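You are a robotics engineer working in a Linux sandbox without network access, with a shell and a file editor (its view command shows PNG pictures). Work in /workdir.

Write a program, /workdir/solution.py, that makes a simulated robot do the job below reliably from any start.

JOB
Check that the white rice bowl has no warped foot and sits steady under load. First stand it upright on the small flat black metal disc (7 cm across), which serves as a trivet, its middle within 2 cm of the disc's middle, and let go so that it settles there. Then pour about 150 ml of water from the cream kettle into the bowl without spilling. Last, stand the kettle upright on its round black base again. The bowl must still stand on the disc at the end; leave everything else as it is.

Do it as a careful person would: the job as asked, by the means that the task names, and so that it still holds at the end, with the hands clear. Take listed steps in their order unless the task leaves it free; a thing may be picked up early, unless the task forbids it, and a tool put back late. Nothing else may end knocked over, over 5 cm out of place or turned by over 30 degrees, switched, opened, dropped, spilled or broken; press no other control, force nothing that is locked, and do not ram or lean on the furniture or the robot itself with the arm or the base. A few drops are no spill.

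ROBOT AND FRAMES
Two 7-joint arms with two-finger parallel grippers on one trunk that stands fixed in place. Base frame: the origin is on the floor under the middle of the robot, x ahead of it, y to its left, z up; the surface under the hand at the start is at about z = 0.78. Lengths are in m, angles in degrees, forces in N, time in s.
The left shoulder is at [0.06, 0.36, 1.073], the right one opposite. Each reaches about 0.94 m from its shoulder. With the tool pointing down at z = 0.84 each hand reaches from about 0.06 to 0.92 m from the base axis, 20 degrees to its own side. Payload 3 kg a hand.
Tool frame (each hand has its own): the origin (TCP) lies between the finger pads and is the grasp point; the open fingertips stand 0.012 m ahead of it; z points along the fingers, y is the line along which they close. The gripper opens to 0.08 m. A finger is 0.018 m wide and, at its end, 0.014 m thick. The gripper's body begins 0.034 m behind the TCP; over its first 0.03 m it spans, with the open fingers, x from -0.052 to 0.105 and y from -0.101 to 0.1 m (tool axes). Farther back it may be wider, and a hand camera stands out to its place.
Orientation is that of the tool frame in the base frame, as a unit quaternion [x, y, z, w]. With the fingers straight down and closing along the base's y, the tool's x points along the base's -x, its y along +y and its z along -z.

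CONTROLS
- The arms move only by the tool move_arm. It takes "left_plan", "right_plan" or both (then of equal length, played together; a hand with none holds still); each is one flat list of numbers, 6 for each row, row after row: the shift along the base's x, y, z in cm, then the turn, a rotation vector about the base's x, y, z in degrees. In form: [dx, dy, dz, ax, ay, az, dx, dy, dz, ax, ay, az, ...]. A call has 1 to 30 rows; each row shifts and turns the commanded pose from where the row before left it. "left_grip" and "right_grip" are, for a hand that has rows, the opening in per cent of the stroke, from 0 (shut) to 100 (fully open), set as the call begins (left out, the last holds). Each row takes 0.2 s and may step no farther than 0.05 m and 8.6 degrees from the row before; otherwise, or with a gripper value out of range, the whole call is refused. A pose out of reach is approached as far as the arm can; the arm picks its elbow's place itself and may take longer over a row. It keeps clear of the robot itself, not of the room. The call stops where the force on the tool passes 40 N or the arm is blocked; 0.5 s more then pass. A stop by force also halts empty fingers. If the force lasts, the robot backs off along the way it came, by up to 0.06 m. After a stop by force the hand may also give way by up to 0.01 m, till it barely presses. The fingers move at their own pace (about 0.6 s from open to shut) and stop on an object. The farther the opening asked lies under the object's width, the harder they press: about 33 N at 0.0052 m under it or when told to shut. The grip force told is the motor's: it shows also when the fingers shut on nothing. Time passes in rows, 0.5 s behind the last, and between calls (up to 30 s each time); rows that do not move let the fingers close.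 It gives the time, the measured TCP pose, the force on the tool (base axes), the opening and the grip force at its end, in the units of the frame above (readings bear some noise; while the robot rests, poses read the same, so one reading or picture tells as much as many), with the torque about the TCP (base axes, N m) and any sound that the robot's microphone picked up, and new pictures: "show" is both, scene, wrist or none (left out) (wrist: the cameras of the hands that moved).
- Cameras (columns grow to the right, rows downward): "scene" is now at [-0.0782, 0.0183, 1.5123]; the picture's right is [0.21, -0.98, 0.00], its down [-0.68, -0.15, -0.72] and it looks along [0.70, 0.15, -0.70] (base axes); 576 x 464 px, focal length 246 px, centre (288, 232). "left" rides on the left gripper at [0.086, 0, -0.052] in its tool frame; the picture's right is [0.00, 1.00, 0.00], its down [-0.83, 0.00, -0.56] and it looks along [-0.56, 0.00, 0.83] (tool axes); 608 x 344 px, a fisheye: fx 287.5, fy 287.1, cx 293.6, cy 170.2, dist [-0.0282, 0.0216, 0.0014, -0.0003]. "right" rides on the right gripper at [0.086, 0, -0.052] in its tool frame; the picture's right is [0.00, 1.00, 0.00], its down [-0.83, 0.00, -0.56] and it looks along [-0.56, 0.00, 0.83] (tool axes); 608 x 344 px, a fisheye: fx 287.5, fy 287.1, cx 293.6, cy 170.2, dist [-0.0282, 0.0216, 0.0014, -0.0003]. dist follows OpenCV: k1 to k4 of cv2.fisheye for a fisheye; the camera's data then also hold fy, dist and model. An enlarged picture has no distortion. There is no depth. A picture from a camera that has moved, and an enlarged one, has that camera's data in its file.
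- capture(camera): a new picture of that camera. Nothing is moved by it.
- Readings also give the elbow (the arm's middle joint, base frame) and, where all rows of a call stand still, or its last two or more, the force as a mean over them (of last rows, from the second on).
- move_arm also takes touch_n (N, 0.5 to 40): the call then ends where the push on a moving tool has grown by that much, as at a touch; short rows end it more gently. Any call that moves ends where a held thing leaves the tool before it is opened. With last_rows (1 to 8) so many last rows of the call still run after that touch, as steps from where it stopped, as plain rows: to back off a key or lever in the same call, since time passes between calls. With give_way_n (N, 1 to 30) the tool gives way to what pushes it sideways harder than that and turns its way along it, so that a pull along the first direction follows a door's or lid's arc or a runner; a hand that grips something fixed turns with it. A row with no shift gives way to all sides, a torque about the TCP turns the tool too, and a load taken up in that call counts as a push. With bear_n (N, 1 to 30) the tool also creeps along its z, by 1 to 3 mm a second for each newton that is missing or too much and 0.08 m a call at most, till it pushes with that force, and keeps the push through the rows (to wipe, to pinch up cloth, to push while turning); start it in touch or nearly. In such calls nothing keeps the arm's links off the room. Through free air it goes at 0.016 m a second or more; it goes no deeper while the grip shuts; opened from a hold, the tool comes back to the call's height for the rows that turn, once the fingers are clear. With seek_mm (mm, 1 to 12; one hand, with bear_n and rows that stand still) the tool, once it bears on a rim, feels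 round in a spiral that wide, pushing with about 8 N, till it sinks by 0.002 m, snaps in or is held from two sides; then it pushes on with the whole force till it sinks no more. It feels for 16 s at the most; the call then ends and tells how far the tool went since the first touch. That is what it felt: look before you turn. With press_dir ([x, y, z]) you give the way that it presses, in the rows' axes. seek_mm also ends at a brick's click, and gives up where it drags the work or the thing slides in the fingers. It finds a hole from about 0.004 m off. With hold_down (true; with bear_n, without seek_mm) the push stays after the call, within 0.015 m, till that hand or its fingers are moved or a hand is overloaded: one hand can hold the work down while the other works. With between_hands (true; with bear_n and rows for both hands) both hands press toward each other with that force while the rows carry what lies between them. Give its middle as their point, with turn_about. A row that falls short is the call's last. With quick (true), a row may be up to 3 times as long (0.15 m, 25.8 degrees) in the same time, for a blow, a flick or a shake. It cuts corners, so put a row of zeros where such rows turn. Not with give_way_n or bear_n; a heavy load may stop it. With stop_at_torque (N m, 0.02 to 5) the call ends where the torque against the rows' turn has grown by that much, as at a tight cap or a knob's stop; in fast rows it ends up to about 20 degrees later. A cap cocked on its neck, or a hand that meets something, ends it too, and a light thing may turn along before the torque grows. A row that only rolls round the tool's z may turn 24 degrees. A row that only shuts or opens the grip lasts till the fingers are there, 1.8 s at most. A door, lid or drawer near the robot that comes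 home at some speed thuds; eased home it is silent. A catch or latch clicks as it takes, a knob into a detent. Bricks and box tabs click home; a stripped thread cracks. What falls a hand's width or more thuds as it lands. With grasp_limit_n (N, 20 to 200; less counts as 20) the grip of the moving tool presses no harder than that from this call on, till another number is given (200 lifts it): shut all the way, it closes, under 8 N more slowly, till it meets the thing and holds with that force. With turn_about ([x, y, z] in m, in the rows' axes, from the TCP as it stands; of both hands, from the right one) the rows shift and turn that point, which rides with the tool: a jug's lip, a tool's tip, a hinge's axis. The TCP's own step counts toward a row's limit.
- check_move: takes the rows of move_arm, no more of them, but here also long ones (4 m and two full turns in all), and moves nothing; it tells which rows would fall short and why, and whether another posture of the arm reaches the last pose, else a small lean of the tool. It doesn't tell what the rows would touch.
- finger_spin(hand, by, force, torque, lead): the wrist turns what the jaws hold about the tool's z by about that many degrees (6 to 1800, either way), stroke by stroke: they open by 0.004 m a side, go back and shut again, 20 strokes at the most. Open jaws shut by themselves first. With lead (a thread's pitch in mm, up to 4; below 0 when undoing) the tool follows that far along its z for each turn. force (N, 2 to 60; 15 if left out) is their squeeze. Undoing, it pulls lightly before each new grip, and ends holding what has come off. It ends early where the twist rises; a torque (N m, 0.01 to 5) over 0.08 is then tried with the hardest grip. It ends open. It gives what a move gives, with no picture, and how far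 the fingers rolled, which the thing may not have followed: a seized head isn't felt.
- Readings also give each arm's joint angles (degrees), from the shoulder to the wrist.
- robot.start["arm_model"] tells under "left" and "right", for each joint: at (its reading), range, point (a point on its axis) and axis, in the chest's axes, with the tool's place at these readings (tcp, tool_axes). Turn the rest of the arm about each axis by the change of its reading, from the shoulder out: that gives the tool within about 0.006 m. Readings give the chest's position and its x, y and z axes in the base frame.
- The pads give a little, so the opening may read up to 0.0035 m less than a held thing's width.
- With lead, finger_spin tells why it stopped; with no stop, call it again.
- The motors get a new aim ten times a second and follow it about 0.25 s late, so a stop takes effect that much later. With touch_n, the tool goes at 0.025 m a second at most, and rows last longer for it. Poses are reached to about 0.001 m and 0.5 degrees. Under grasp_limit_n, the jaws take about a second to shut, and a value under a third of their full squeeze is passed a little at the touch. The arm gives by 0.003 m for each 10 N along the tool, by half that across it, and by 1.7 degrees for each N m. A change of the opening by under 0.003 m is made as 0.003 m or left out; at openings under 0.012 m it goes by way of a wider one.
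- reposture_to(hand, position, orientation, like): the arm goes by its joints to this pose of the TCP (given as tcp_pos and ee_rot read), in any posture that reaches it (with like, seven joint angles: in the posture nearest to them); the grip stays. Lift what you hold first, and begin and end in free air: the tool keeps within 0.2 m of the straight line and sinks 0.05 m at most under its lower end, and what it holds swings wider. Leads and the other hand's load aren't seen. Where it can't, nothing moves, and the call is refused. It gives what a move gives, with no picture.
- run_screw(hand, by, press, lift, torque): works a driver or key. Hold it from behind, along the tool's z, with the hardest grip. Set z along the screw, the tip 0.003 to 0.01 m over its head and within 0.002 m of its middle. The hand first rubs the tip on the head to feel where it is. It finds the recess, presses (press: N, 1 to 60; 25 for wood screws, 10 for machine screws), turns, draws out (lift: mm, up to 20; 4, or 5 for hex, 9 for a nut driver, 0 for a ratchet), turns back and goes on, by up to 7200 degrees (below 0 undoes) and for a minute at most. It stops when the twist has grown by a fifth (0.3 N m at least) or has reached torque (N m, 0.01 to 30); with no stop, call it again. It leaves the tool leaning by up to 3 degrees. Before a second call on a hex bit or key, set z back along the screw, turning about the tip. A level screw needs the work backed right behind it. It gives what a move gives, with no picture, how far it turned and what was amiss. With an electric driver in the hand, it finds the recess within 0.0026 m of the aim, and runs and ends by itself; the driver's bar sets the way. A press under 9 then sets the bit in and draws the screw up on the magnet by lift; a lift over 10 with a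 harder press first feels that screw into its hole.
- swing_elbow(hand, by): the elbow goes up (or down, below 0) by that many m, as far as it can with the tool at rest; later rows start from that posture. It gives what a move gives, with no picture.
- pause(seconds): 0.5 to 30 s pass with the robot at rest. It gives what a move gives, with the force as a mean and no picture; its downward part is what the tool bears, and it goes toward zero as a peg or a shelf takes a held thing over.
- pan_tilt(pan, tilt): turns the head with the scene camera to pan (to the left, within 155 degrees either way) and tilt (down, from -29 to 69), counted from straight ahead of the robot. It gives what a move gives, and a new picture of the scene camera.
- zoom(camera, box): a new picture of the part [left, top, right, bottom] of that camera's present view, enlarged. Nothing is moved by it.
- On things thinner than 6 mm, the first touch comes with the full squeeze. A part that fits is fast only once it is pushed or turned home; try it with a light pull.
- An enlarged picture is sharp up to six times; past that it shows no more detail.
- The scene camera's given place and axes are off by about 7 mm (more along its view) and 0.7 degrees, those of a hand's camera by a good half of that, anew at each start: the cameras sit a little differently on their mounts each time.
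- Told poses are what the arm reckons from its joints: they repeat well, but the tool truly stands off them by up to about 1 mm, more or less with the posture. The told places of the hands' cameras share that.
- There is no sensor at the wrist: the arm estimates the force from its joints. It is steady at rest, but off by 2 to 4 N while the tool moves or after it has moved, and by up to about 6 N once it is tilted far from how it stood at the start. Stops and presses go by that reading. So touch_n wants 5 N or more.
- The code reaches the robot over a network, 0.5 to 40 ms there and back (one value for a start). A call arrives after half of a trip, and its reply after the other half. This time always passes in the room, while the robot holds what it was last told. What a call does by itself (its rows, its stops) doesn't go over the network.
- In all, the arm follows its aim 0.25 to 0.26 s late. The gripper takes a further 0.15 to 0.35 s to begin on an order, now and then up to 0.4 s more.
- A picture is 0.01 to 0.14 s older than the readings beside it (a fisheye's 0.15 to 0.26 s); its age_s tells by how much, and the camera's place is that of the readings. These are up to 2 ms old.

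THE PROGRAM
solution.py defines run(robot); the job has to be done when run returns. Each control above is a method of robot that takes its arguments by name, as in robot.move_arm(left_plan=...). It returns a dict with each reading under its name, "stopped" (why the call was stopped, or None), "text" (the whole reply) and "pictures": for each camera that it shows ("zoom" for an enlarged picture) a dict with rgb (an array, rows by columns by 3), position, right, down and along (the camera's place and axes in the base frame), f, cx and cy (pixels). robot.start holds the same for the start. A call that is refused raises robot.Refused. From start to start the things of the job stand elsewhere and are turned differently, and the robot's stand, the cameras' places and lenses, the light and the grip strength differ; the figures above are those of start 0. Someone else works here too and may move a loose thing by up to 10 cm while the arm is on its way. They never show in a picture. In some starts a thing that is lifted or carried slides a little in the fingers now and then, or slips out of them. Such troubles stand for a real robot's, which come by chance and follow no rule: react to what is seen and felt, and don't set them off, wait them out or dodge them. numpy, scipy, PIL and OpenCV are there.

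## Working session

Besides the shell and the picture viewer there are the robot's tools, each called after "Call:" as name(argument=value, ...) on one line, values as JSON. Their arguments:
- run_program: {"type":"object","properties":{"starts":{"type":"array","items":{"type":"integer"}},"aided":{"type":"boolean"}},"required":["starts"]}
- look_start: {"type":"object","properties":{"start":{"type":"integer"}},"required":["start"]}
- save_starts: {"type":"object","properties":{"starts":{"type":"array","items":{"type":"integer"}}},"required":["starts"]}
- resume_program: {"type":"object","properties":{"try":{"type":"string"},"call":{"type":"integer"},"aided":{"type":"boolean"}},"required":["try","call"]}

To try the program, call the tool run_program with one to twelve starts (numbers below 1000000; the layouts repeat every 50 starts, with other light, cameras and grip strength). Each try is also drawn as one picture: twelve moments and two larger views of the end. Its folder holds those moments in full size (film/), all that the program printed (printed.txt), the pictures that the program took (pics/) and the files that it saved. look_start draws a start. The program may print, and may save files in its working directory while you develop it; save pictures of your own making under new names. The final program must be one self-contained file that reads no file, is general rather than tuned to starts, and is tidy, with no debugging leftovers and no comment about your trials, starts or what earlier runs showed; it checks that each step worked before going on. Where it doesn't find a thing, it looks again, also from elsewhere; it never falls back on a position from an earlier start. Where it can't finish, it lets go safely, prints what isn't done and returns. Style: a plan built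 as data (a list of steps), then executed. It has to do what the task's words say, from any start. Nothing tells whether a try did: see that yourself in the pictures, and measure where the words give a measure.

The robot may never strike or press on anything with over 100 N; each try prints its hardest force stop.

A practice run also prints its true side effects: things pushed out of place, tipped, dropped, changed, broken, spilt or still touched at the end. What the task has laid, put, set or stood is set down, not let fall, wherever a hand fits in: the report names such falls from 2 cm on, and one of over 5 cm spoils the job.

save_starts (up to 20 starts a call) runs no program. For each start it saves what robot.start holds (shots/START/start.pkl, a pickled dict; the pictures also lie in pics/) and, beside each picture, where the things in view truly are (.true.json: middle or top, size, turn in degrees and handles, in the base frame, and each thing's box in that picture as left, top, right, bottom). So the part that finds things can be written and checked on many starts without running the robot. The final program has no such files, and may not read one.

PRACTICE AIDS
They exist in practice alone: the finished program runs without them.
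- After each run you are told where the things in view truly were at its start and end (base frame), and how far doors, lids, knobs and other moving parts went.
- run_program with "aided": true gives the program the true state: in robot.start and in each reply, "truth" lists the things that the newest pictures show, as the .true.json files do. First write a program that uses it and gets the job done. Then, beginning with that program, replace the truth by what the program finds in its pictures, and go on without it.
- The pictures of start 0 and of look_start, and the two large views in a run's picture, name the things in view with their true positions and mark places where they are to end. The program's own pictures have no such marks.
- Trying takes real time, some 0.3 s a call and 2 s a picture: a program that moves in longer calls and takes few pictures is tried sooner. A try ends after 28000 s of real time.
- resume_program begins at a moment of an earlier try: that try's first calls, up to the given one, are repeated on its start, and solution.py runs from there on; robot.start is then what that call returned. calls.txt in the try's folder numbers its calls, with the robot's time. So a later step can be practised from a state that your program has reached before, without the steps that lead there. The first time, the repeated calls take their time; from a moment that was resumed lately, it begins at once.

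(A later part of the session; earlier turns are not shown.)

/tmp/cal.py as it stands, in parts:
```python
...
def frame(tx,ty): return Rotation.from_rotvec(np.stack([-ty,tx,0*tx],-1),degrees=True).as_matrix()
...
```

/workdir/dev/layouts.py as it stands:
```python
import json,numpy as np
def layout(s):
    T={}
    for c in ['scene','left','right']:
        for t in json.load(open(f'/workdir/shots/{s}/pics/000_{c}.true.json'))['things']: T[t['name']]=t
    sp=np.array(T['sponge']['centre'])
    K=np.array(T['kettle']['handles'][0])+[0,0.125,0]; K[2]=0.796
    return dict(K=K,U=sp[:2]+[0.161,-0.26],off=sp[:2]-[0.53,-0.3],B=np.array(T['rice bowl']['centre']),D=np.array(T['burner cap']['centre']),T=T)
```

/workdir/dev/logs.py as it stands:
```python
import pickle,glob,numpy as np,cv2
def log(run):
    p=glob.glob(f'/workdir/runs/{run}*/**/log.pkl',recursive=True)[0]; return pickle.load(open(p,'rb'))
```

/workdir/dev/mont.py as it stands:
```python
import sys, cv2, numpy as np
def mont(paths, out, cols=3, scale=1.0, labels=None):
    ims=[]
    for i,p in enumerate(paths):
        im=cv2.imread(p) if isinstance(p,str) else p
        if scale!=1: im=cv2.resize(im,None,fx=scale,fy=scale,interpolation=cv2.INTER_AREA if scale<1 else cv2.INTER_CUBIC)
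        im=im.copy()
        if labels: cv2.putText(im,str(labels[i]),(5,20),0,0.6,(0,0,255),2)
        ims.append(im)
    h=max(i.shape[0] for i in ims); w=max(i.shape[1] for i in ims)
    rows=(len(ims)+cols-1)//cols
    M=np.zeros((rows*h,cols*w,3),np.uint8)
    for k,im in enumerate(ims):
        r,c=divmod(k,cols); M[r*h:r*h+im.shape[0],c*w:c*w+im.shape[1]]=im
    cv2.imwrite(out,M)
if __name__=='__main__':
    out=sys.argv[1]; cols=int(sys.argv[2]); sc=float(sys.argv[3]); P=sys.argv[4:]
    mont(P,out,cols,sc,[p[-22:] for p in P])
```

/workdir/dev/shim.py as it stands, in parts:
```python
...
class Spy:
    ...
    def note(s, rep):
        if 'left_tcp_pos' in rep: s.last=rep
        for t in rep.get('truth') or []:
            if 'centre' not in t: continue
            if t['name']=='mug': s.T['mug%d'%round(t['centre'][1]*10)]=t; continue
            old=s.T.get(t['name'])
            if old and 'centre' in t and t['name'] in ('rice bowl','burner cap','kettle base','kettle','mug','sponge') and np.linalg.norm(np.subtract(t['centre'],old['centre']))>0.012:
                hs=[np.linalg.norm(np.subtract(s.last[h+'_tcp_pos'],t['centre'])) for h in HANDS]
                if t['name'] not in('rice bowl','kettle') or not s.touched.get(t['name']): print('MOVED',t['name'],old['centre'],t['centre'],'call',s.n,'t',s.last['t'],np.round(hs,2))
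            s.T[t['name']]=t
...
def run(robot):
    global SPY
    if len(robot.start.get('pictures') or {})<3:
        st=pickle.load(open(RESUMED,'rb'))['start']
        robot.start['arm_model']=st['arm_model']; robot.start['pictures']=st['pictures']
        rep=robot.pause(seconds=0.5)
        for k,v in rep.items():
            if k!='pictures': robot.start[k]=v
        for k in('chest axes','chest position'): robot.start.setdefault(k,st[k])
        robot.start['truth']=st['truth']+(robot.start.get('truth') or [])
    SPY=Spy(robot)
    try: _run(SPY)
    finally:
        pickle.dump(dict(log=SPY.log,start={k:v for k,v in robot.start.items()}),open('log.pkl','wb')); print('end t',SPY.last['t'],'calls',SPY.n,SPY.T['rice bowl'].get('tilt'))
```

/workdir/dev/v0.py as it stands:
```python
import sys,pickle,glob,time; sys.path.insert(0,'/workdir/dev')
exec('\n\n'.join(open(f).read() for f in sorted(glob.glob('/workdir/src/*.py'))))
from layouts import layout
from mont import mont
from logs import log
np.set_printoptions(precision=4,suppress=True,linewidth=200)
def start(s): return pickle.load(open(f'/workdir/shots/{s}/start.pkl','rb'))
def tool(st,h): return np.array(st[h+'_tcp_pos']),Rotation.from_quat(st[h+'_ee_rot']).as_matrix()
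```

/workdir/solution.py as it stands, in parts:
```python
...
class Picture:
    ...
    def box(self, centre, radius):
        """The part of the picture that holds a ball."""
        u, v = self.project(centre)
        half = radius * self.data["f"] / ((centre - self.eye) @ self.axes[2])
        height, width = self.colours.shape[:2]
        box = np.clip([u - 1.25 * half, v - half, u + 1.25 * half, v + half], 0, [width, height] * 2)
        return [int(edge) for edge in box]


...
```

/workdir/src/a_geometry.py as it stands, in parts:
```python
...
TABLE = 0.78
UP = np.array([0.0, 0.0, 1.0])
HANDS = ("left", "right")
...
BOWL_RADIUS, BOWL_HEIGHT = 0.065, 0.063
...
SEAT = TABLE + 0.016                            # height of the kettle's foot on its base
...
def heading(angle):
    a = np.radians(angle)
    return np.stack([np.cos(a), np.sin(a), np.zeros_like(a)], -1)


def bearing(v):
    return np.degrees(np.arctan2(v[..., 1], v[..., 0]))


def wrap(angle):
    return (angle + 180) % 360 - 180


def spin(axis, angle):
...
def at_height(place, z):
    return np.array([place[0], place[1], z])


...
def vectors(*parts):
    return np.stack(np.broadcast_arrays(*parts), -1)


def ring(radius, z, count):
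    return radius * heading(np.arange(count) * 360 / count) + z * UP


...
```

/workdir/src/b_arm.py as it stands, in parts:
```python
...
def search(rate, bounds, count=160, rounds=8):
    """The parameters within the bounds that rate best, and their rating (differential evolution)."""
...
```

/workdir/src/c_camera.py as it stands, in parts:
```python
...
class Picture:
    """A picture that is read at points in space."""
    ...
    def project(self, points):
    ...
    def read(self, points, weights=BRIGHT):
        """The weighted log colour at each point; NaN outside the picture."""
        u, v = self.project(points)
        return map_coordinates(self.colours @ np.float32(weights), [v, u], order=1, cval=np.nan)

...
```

View /tmp/m.png

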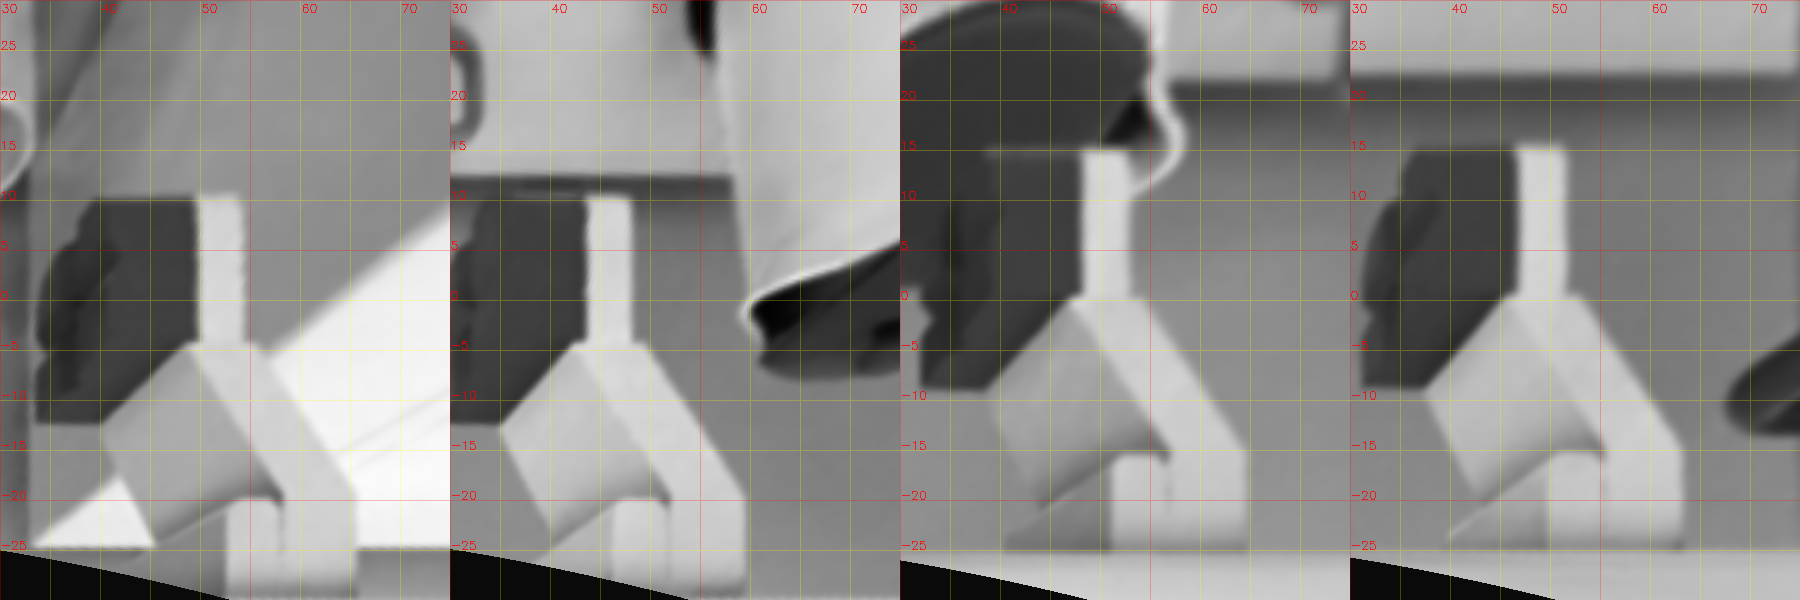

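Call:
save_starts(starts=[51,53,55,57,59,61,63,65,67,69,71,73,75,77,79,81,83,85,87,89])

```text
shots/51: start.pkl, pics/000_scene.true.json, pics/000_right.true.json, pics/000_left.true.json
shots/53: start.pkl, pics/000_scene.true.json, pics/000_right.true.json, pics/000_left.true.json
shots/55: start.pkl, pics/000_scene.true.json, pics/000_right.true.json, pics/000_left.true.json
shots/57: start.pkl, pics/000_scene.true.json, pics/000_right.true.json, pics/000_left.true.json
shots/59: start.pkl, pics/000_scene.true.json, pics/000_right.true.json, pics/000_left.true.json
shots/61: start.pkl, pics/000_scene.true.json, pics/000_right.true.json, pics/000_left.true.json
shots/63: start.pkl, pics/000_scene.true.json, pics/000_right.true.json, pics/000_left.true.json
shots/65: start.pkl, pics/000_scene.true.json, pics/000_right.true.json, pics/000_left.true.json
shots/67: start.pkl, pics/000_scene.true.json, pics/000_right.true.json, pics/000_left.true.json
shots/69: start.pkl, pics/000_scene.true.json, pics/000_right.true.json, pics/000_left.true.json
shots/71: start.pkl, pics/000_scene.true.json, pics/000_right.true.json, pics/000_left.true.json
shots/73: start.pkl, pics/000_scene.true.json, pics/000_right.true.json, pics/000_left.true.json
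shots/75: start.pkl, pics/000_scene.true.json, pics/000_right.true.json, pics/000_left.true.json
shots/77: start.pkl, pics/000_scene.true.json, pics/000_right.true.json, pics/000_left.true.json
shots/79: start.pkl, pics/000_scene.true.json, pics/000_right.true.json, pics/000_left.true.json
shots/81: start.pkl, pics/000_scene.true.json, pics/000_right.true.json, pics/000_left.true.json
shots/83: start.pkl, pics/000_scene.true.json, pics/000_right.true.json, pics/000_left.true.json
shots/85: start.pkl, pics/000_scene.true.json, pics/000_right.true.json, pics/000_left.true.json
shots/87: start.pkl, pics/000_scene.true.json, pics/000_right.true.json, pics/000_left.true.json
shots/89: start.pkl, pics/000_scene.true.json, pics/000_right.true.json, pics/000_left.true.json
```

```bash
cd /workdir && python - <<'E'
exec(open('/workdir/dev/v0.py').read())
ims=[];ws=[]
for s in list(range(40))+list(range(51,90,2)):
    st=start(s); L=layout(s); pic=Picture(st['pictures']['left']); u,v=pic.project(L['B']+0.02*UP)
    if 120<u<480 and 70<v<200 and s%3==0:
        im=np.asarray(pic.data['rgb'])[int(v)-66:int(v)+66,int(u)-66:int(u)+66]
        f=cv2.GaussianBlur(im.astype(np.float32),(0,0),0.7); w=np.log((f[...,0]+20)/(f[...,2]+20)); w=w-np.median(np.r_[w[0],w[-1]])
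        ims.append(im[:,:,::-1]); ws.append(cv2.cvtColor(np.clip(170+w*900,0,255).astype(np.uint8),cv2.COLOR_GRAY2BGR))
mont(ims[:7]+ws[:7],'/tmp/m1.png',7,2)
L=log('018_start54')['log']
mont([L[i]['pic']['rgb'][:,:,::-1] for i in (3,4,5,7,8,11)],'/tmp/m2.png',3,1)
E
python dev/mont.py /tmp/m.png 1 1 /tmp/m1.png /tmp/m2.png
```

```text
(no output)
```

View /tmp/m.png

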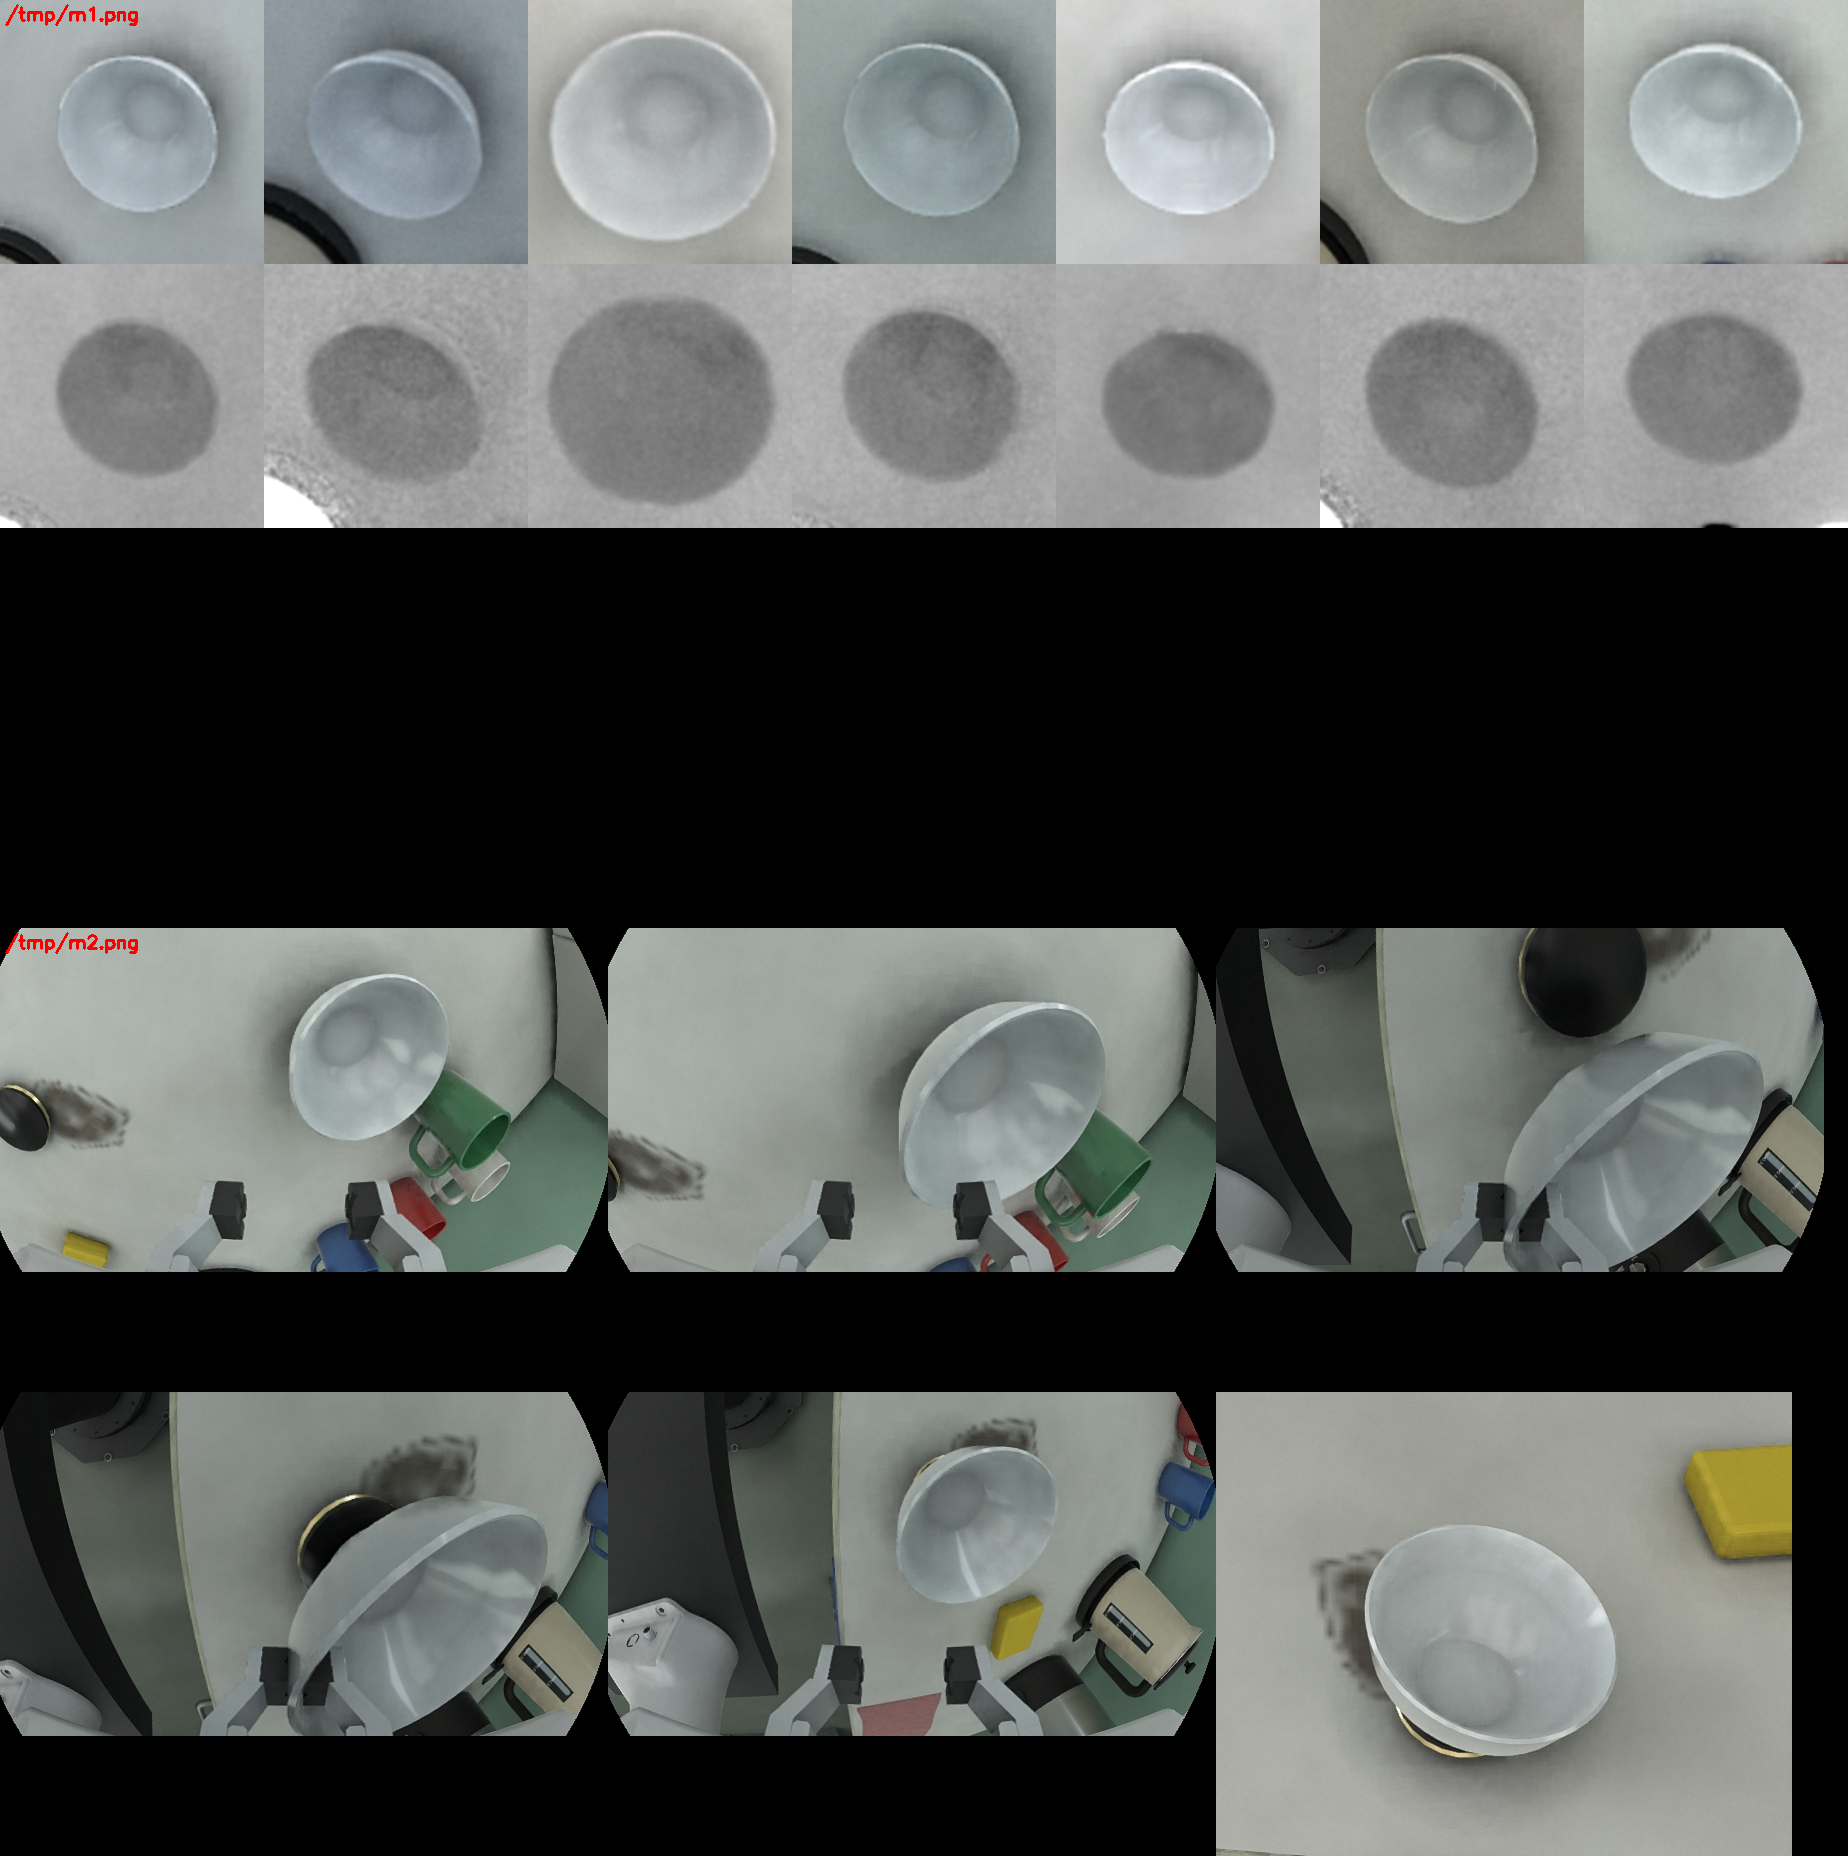

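```bash
cd /workdir && cat > src/c_camera.py <<'E'
# ---------------------------------------------------------------- pictures and outline fitting

class Picture:
    """A picture whose layers are read at points in space."""

    def __init__(self, data, shift=0):
        self.data = data
        self.eye = np.array(data["position"]) + shift
        self.axes = np.array([data["right"], data["down"], data["along"]])
        rgb = cv2.GaussianBlur(np.asarray(data["rgb"], np.float32), (0, 0), 0.6)
        grey, logs = rgb.mean(2), np.log(cv2.GaussianBlur(rgb, (0, 0), 0.8) + 20)
        self.layers = {"bright": grey / np.percentile(grey, 80), "red": logs[..., 0],
                       "warm": logs[..., 0] - logs[..., 2], "green": logs[..., 1] - logs[..., ::2].mean(2)}

    def project(self, points):
        data = self.data
        x, y, z = np.moveaxis((points - self.eye) @ self.axes.T, -1, 0)
        if data.get("model") == "fisheye":
            out = np.hypot(x, y) + 1e-9
            angle = np.arctan2(out, z)
            scale = angle * np.polyval([*data["dist"][::-1], 1], angle ** 2) / out
        else:
            scale = 1 / np.maximum(z, 1e-3)
        return data["cx"] + data["f"] * x * scale, data["cy"] + data.get("fy", data["f"]) * y * scale

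    def read(self, layer, points):
        """The layer's value at each point; NaN outside the picture."""
        u, v = self.project(points)
        return map_coordinates(self.layers[layer], [v, u], order=1, cval=np.nan)

    def box(self, centre, radius):
        """The part of the picture that holds a ball."""
        u, v = self.project(centre)
        half = radius * self.data["f"] / ((centre - self.eye) @ self.axes[2])
        height, width = self.layers["bright"].shape
        box = np.clip([u - 1.25 * half, v - half, u + 1.25 * half, v + half], 0, [width, height] * 2)
        return [int(edge) for edge in box]


def unit(v):
    return v / np.linalg.norm(v, axis=-1, keepdims=True)


def polyline(corners, count):
    """Evenly spaced points along a line through the corners, and its direction at them."""
    corners = np.array(corners, float)
    run = np.concatenate([[0], np.cumsum(np.linalg.norm(np.diff(corners, axis=0), axis=1))])
    at = (np.arange(count) + 0.5) / count * run[-1]
    before, after = (np.stack([np.interp(at + d, run, c) for c in corners.T], 1) for d in (-5e-4, 5e-4))
    return (before + after) / 2, after - before


def edge(corners, count, eye, inside):
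    """Points along a line, and the normals that lead away from the inside as the eye sees it."""
    points, tangents = polyline(corners, count)
    normals = unit(np.cross(tangents, points - eye))
    return points, normals * np.sign((normals * (points - inside)).sum(1, keepdims=True))


def circle(radius, z, eye, count):
    return edge(ring(radius, z, 60)[np.arange(61) % 60], count, eye, z * UP)


def silhouette(profile, eye, count):
    """The outline of a convex round body, given as (radius, height) pairs."""
    points = np.concatenate([ring(r, z, 60) for r, z in profile])
    view = unit(points.mean(0) - eye)
    across = np.linalg.svd(view[None])[2][1:]
    flat = (points - eye) @ across.T / ((points - eye) @ view)[:, None]
    hull = cv2.convexHull(np.float32(1000 * flat), returnPoints=False)[:, 0]
    return edge(points[np.append(hull, hull[0])], count, eye, points.mean(0))


def where(outline, keep):
    chosen = keep(outline[0])
    return outline[0][chosen], outline[1][chosen]


def fit(picture, model, pose, spans):
    """Lays a model on a picture. model(eye) lists (outline, layer, step of the layer along the
    normals); pose(*offsets) places it, for offsets within the spans. Returns the best pose and
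    how well it matches, up to 1."""
    spans = np.array(spans, float)
    best, reach = 0 * spans, spans
    for width in (0.005, 0.002, 0.0007):
        p, R = pose(*best)
        eye = (picture.eye - p) @ R
        edges = model(eye)
        pixel = np.linalg.norm(eye) / picture.data["f"]

        def match(*offsets):
            p, R = pose(*offsets)
            votes = []
            for (points, normals), layer, step in edges:
                sides = points + np.multiply.outer([[1], [-1]], max(width, 1.3 * pixel))[..., None] * normals
                high, low = (picture.read(layer, p[..., None, :] + side @ R.swapaxes(-1, -2)) for side in sides)
                votes.append(np.tanh((high - low) / step))
            votes = np.concatenate(votes, 1)
            return np.nansum(votes, 1) / np.maximum(np.isfinite(votes).sum(1), 0.6 * votes.shape[1])

        bounds = np.stack([np.maximum(best - reach, -spans), np.minimum(best + reach, spans)], 1)
        best, quality = search(match, bounds, 30 * len(spans), 4 + 2 * len(spans))
        reach = reach / 2.5
    return (*pose(*best), quality)
E
cat > src/d_things.py <<'E'
# ---------------------------------------------------------------- how the things look
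# Each model is given about the middle of the thing's foot, the kettle's with its spout along x.

BOWL_PROFILE = [(0.026, 0.0), (0.043, 0.017), (0.053, 0.031), (0.0605, 0.046), (0.0652, 0.0615)]
HANDLE = [(-0.068, 0, 0.18), (-0.1, 0, 0.181), (-0.114, 0, 0.175), (-0.12, 0, 0.162),
          (-0.126, 0, 0.065), (-0.12, 0, 0.051), (-0.105, 0, 0.045), (-0.084, 0, 0.044)]


def pads_model(eye):
    """The dark pads of the open fingers, in the tool frame."""
    corners = np.array([(0.009, 0.0375, 0.0122), (0.009, 0.0474, 0.0122), (0.009, 0.0474, -0.0025),
                        (0.009, 0.0462, -0.0025), (0.009, 0.0382, -0.011), (0.009, 0.0325, -0.011)])
    return [(edge(corners * (1, side, 1), 30, eye, (0.009, 0.04 * side, 0)), "bright", 0.4) for side in (1, -1)]


def bowl_model(eye):
    outline = silhouette(BOWL_PROFILE, eye, 60)
    return [(outline, "warm", 0.04), (circle(0.0652, 0.0615, eye, 40), "bright", -0.08),
            (circle(0.0625, 0.0615, eye, 40), "bright", 0.08)]


def disc_model(eye):
    return [(silhouette([(0.034, 0.005), (0.034, 0.011), (0.004, 0.0165)], eye, 50), "bright", 0.5)]


def base_model(eye):
    """The front of the base, which the kettle on it does not hide."""
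    outline = silhouette([(0.0885, -0.014), (0.0885, 0.005)], eye, 70)
    return [(where(outline, lambda p: p @ unit(eye * (1, 1, 0)) > -0.02), "bright", 0.5)]


def kettle_model(eye):
    bar, along = polyline(HANDLE, 36)
    across = unit(np.cross(along, bar - eye))
    half = np.hypot(0.013 * across[:, 1], 0.01 * np.linalg.norm(across[:, ::2], axis=1))[:, None]
    body = silhouette([(0.0765, 0.02), (0.07, 0.105), (0.0615, 0.19)], eye, 70)
    return [((bar + half * across, across), "bright", 0.3), ((bar - half * across, -across), "bright", 0.3),
            (where(body, lambda p: abs(p[:, 2] - 0.105) < 0.078), "warm", -0.1),
            (silhouette([(0.06, 0.195), (0.045, 0.204), (0.02, 0.209)], eye, 50), "bright", 0.3),
            (where(circle(0.0765, 0.02, eye, 60), lambda p: p @ unit(eye * (1, 1, 0)) > 0.04), "bright", -0.4)]


def mount_error(picture, tool):
    """How far a hand camera sits from its told place (tool frame), by where it sees its own fingers."""
    p, R = tool
    seen, _, quality = fit(picture, pads_model, lambda *shift: (p - vectors(*shift) @ R.T, R), [0.009] * 3)
    return (p - seen) @ R if quality > 0.4 else np.zeros(3)


def upright(place, yaw=0):
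    """Poses of a thing that stands near the place."""
    return lambda dx, dy, turn=0.0: (place + vectors(dx, dy, 0.0), spin(2, yaw + turn))


def loose(place):
    """Poses of a bowl near the place, tilted about the middle of its rim."""
    def pose(dx, dy, dz, about_x, about_y):
        R = spin(0, about_x) @ spin(1, about_y)
        return place + vectors(dx, dy, dz) + BOWL_HEIGHT * (UP - R[..., 2]), R
    return pose
E
cat >> dev/v0.py <<'E'
def overlay(pic,model,p,R,scale=2,crop=True):
    im=cv2.resize(np.asarray(pic.data['rgb'])[:,:,::-1],None,fx=scale,fy=scale,interpolation=cv2.INTER_CUBIC); U=[]
    for (pts,n),layer,step in model((pic.eye-p)@R):
        u,v=pic.project(p+pts@R.T)
        for a,b in zip(u,v):
            c=(int(round((a+.5)*scale*16-8)),int(round((b+.5)*scale*16-8))); cv2.circle(im,c,16,(0,0,255) if layer=='bright' else (0,200,0),-1,cv2.LINE_AA,4); U.append((a,b))
    if crop:
        U=np.array(U)*scale; lo=np.maximum(U.min(0)-15,0).astype(int); hi=(U.max(0)+15).astype(int); im=im[lo[1]:hi[1],lo[0]:hi[0]]
    return im
ALL=list(range(40))+list(range(51,90,2))
E
cat > dev/v1.py <<'E'
exec(open('/workdir/dev/v0.py').read())
M={};Q=[];t0=time.time()
for s in ALL:
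    st=start(s)
    for h in HANDS:
        p,R=tool(st,h); pic=Picture(st['pictures'][h])
        seen,_,q=fit(pic,pads_model,lambda *shift:(p-vectors(*shift)@R.T,R),[0.009]*3); M[s,h]=(p-seen)@R; Q.append(q)
A=np.array(list(M.values())); print(A.mean(0),A.std(0),np.abs(A).max(0),np.percentile(Q,[0,2,10,50]),(time.time()-t0)/len(Q))
pickle.dump(M,open('/tmp/mounts.pkl','wb'))
E=[]
for s in ALL:
    st=start(s); L=layout(s)
    for h in HANDS:
        p,R=tool(st,h); row=[]
        for sh in (0,R@M[s,h]):
            pic=Picture(st['pictures'][h],sh); B=at_height(L['B'],TABLE); u,v=pic.project(B+0.06*UP)
            if 150<u<450 and 70<v<190:
                f,_,q=fit(pic,bowl_model,upright(B+[0.01,-0.01,0]),[0.03]*2); row+=[*(f-B)[:2]*1000,q]
        if row: E.append(row)
E=np.array(E); print(len(E),E.mean(0),E.std(0),E.min(0),E.max(0),sep='\n')
E
export OMP_NUM_THREADS=1; python dev/v1.py
```

```text
[-0.0024  0.      0.005 ] [0.0031 0.0026 0.0032] [0.009 0.009 0.009] [0.3075 0.374  0.5014 0.7427] 0.04163281122843424
37
[-1.8958  0.5582  0.4699 -1.6806  0.9635  0.4217]
[3.7746 3.6582 0.0824 2.0782 2.0416 0.0658]
[-10.9123  -7.5146   0.2682  -7.6381  -3.8447   0.2321]
[ 6.6731 13.1732  0.6024  1.4393  5.7691  0.5228]
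```

```bash
cd /workdir && cat > /tmp/t.py <<'E'
exec(open('/workdir/dev/v0.py').read())
ims=[]
for s in ALL[:12]:
    st=start(s)
    for h in HANDS[:1]:
        p,R=tool(st,h); pic=Picture(st['pictures'][h])
        seen,_,q=fit(pic,pads_model,lambda *shift:(p-vectors(*shift)@R.T,R),[0.012]*3); print(s,(p-seen)@R,q)
        ims.append(overlay(pic,pads_model,seen,R,2))
mont(ims,'/tmp/m.png',3)
E
export OMP_NUM_THREADS=1; python /tmp/t.py
```

```text
0 [ 0.0015 -0.003   0.0008] 0.7403785705566406
1 [-0.0015  0.0011  0.0054] 0.8403671900431315
2 [0.0008 0.     0.0043] 0.8397724787394206
3 [-0.0013  0.0006  0.0041] 0.796948496500651
4 [-0.004   0.0026  0.0058] 0.7043343226114909
5 [-0.0063  0.0019  0.0094] 0.7565956751505534
6 [ 0.001  -0.0006  0.0002] 0.7507232030232748
7 [ 0.0008 -0.001   0.0043] 0.7968945185343425
8 [-0.0028 -0.0038  0.0071] 0.7476004282633464
9 [-0.004   0.0012  0.0067] 0.6532112121582031
10 [-0.0016  0.0007  0.0088] 0.6379467010498047
11 [ 0.0002 -0.0024  0.0082] 0.7153218587239584
```

View /tmp/m.png

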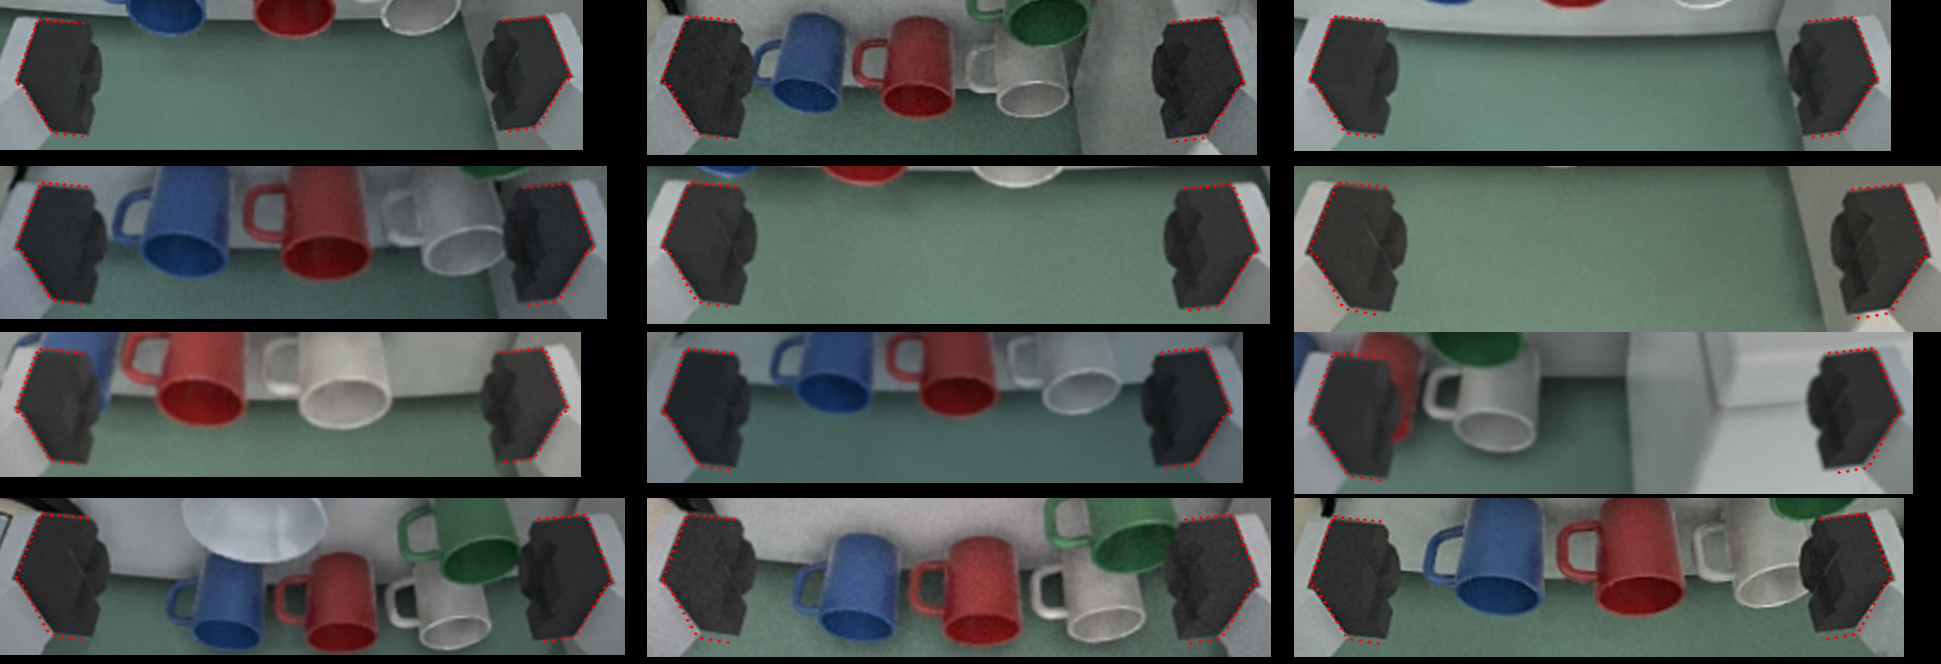

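```bash
cd /workdir && cat > /tmp/t.py <<'E'
exec(open('/workdir/dev/v0.py').read())
from scipy.optimize import minimize
D=[(start(s),h) for s in ALL for h in HANDS]; D=[(st['pictures'][h],tool(st,h)) for st,h in D]
P=[Picture(d) for d,_ in D]
def model_of(c):
    corners=np.array([(0.009,c[0]-0.009,c[1]),(0.009,c[0],c[1]),(0.009,c[0],c[2]),(0.009,c[3],c[2]),(0.009,c[4],c[5]),(0.009,c[4]-0.005,c[5])])
    return lambda eye:[(edge(corners*(1,side,1),30,eye,(0.009,0.04*side,c[2])),"bright",0.4) for side in (1,-1)]
c=np.array([0.0474,0.0122,-0.0025,0.0462,0.0382,-0.011])
for it in range(4):
    m=model_of(c); S=[];Q=[]
    for pic,(d,(p,R)) in zip(P,D):
        seen,_,q=fit(pic,m,lambda *shift:(p-vectors(*shift)@R.T,R),[0.012]*3); S.append((p-seen)@R); Q.append(q)
    S=np.array(S); print(c,S.mean(0),S.std(0),np.percentile(Q,[0,10,50])); S-=S.mean(0)
    def cost(x,w):
        t=0; m=model_of(x/1000)(np.array([0.086,0,-0.052]))
        for pic,(d,(p,R)),s in list(zip(P,D,S))[::2]:
            for (pt,n),l,st in m: t+=np.nanmean(np.tanh((pic.read(l,p+(pt+w*n-s)@R.T)-pic.read(l,p+(pt-w*n-s)@R.T))/st))
        return -t
    x=c*1000
    for w in ((0.003,0.0007) if it==0 else (0.0007,)): x=minimize(cost,x,args=(w,),method='Nelder-Mead',options=dict(initial_simplex=np.vstack([x,x+np.eye(6)*w*1000]),xatol=0.03,fatol=0.01)).x
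    c=x/1000
print(c)
E
export OMP_NUM_THREADS=1; python /tmp/t.py
```

```text
[ 0.0474  0.0122 -0.0025  0.0462  0.0382 -0.011 ] [-0.0031 -0.0001  0.0054] [0.003  0.0023 0.0036] [0.4089 0.6304 0.7379]
[ 0.0495  0.009  -0.0055  0.0492  0.0396 -0.0146] [-0.     -0.0002  0.0001] [0.0032 0.0024 0.0038] [0.6345 0.6996 0.7785]
[ 0.0495  0.0089 -0.0056  0.0492  0.0396 -0.0146] [-0.     -0.0002  0.    ] [0.0032 0.0024 0.0038] [0.6436 0.7023 0.7777]
[ 0.0495  0.0089 -0.0056  0.0492  0.0396 -0.0146] [-0.     -0.0002 -0.    ] [0.0031 0.0024 0.0038] [0.6449 0.7029 0.7777]
[ 0.0495  0.0089 -0.0056  0.0492  0.0396 -0.0146]
```

```bash
cd /workdir && python - <<'E'
s=open('src/d_things.py').read()
a=s.index("    corners = np.array([(0.009"); b=s.index("def bowl_model")
s=s[:a]+'''    corners = np.array([(0.009, 0.0405, 0.0089), (0.009, 0.0495, 0.0089), (0.009, 0.0495, -0.0056),
                        (0.009, 0.0396, -0.0146), (0.009, 0.0346, -0.0146)])
    return [(edge(corners * (1, side, 1), 30, eye, (0.009, 0.04 * side, -0.005)), "bright", 0.4) for side in (1, -1)]


'''+s[b:]
s=s.replace("[0.009] * 3","[0.012] * 3")
open('src/d_things.py','w').write(s)
E
cat >> dev/v0.py <<'E'
def entries(run):
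    G=log(run); st=G['start']; M={h:mount_error(Picture(st['pictures'][h]),tool(st,h)) for h in HANDS}
    for e in G['log']:
        e['run']=run; e['hand']=None; sh=0
        if e['pic'].get('model')=='fisheye':
            e['hand']=h=min(HANDS,key=lambda h:np.linalg.norm(np.subtract(e['rd'][h+'_tcp_pos'],e['pic']['position']))); e['tool']=tool(e['rd'],h); sh=e['tool'][1]@M[h]
        e['P']=Picture(e['pic'],sh); T=e['T']; k=T['kettle']
        e['K']=at_height(np.array(k['handles'][0])-0.125*heading(k['yaw']),SEAT); e['spout']=wrap(k['yaw']+180)
        e['B']=np.array(T['rice bowl']['centre']); e['D']=at_height(T['burner cap']['centre'],TABLE)
    return G['log']
def fitsq(im,w=460,h=340):
    s=min(w/im.shape[1],h/im.shape[0]); return cv2.resize(im,None,fx=s,fy=s,interpolation=cv2.INTER_AREA)
E
cat > /tmp/t.py <<'E'
exec(open('/workdir/dev/v0.py').read())
ims=[]
for e in entries('018_start54'):
    pic=e['P']; t0=time.time()
    if e['tag'] in('bowl','bowlzoom') and e['call']<40:
        p,R,q=fit(pic,bowl_model,loose(e['B']-0.0315*UP+[0.005,-0.005,0]),[0.025,0.025,0.015,12,12]); m=bowl_model; err=(p+0.0315*R[:,2]-e['B'])*1000; x=(np.degrees(np.arccos(R[2,2])).round(1),e['T']['rice bowl']['tilt'])
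    elif e['tag']=='disc':
        p,R,q=fit(pic,disc_model,upright(e['D']+[0.01,0.01,0]),[0.035]*2); m=disc_model; err=(p-e['D'])*1000; x=''
    elif e['tag']=='kettle' and e['call'] in(35,38,45,52,66,79,82):
        p,R,q=fit(pic,kettle_model,upright(e['K']+[0.01,0.01,0],e['spout']+5),[0.035,0.035,20]); m=kettle_model; err=(p-e['K'])*1000; x=wrap(bearing(R[:,0])-e['spout'])
    elif e['tag']=='base' and e['call']<100:
        K=at_height(e['T']['kettle base']['centre'],SEAT); p,R,q=fit(pic,base_model,upright(K),[0.035]*2); m=base_model; err=(p-K)*1000; x=''
    else: continue
    print(e['call'],e['tag'],e['hand'],err.round(1),x,'q %.2f %.1fs'%(q,time.time()-t0)); ims.append(fitsq(overlay(pic,m,p,R)))
mont(ims[:16],'/tmp/m.png',4)
E
export OMP_NUM_THREADS=1; python /tmp/t.py
```

```text
5 bowlzoom None [ -9.5  12.1 -14.5] (np.float64(0.5), 0) q 0.54 0.1s
9 bowl left [-1.3  1.1  2.5] (np.float64(0.9), 0) q 0.56 0.1s
12 bowl left [5.6 0.9 7.5] (np.float64(8.6), 0) q 0.34 0.1s
18 disc left [ 4.  -2.6  0. ]  q 0.42 0.0s
18 bowl left [-1.5  1.4  2.6] (np.float64(0.4), 1) q 0.45 0.1s
21 bowl left [-3.4  1.4  3.9] (np.float64(0.2), 1) q 0.44 0.1s
27 bowl left [0.5 2.1 3.1] (np.float64(5.2), 5) q 0.66 0.1s
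32 bowlzoom None [ -7.1  14.8 -12.5] (np.float64(4.8), 5) q 0.69 0.1s
35 kettle right [ 2.8 -0.2  0. ] -0.9665020389663823 q 0.47 0.1s
38 kettle right [ 3.8 -1.2  0. ] -0.6111626996814721 q 0.32 0.1s
45 kettle right [ 2.8 -0.8  0. ] 0.7385404747302005 q 0.37 0.1s
52 kettle right [ 1.2 -2.   0. ] -2.480963846348857 q 0.45 0.1s
66 kettle right [ 2.1 -0.   0. ] 21.21620024356295 q 0.37 0.1s
75 base None [-27.6  23.5   0. ]  q 0.55 0.0s
79 kettle right [ 2.  -2.8  0. ] 0.3881787620918544 q 0.52 0.1s
82 kettle right [ 7.8 -7.   0. ] 0.4884335605478327 q 0.45 0.1s
95 base None [-28.1  23.6   0. ]  q 0.20 0.0s
```

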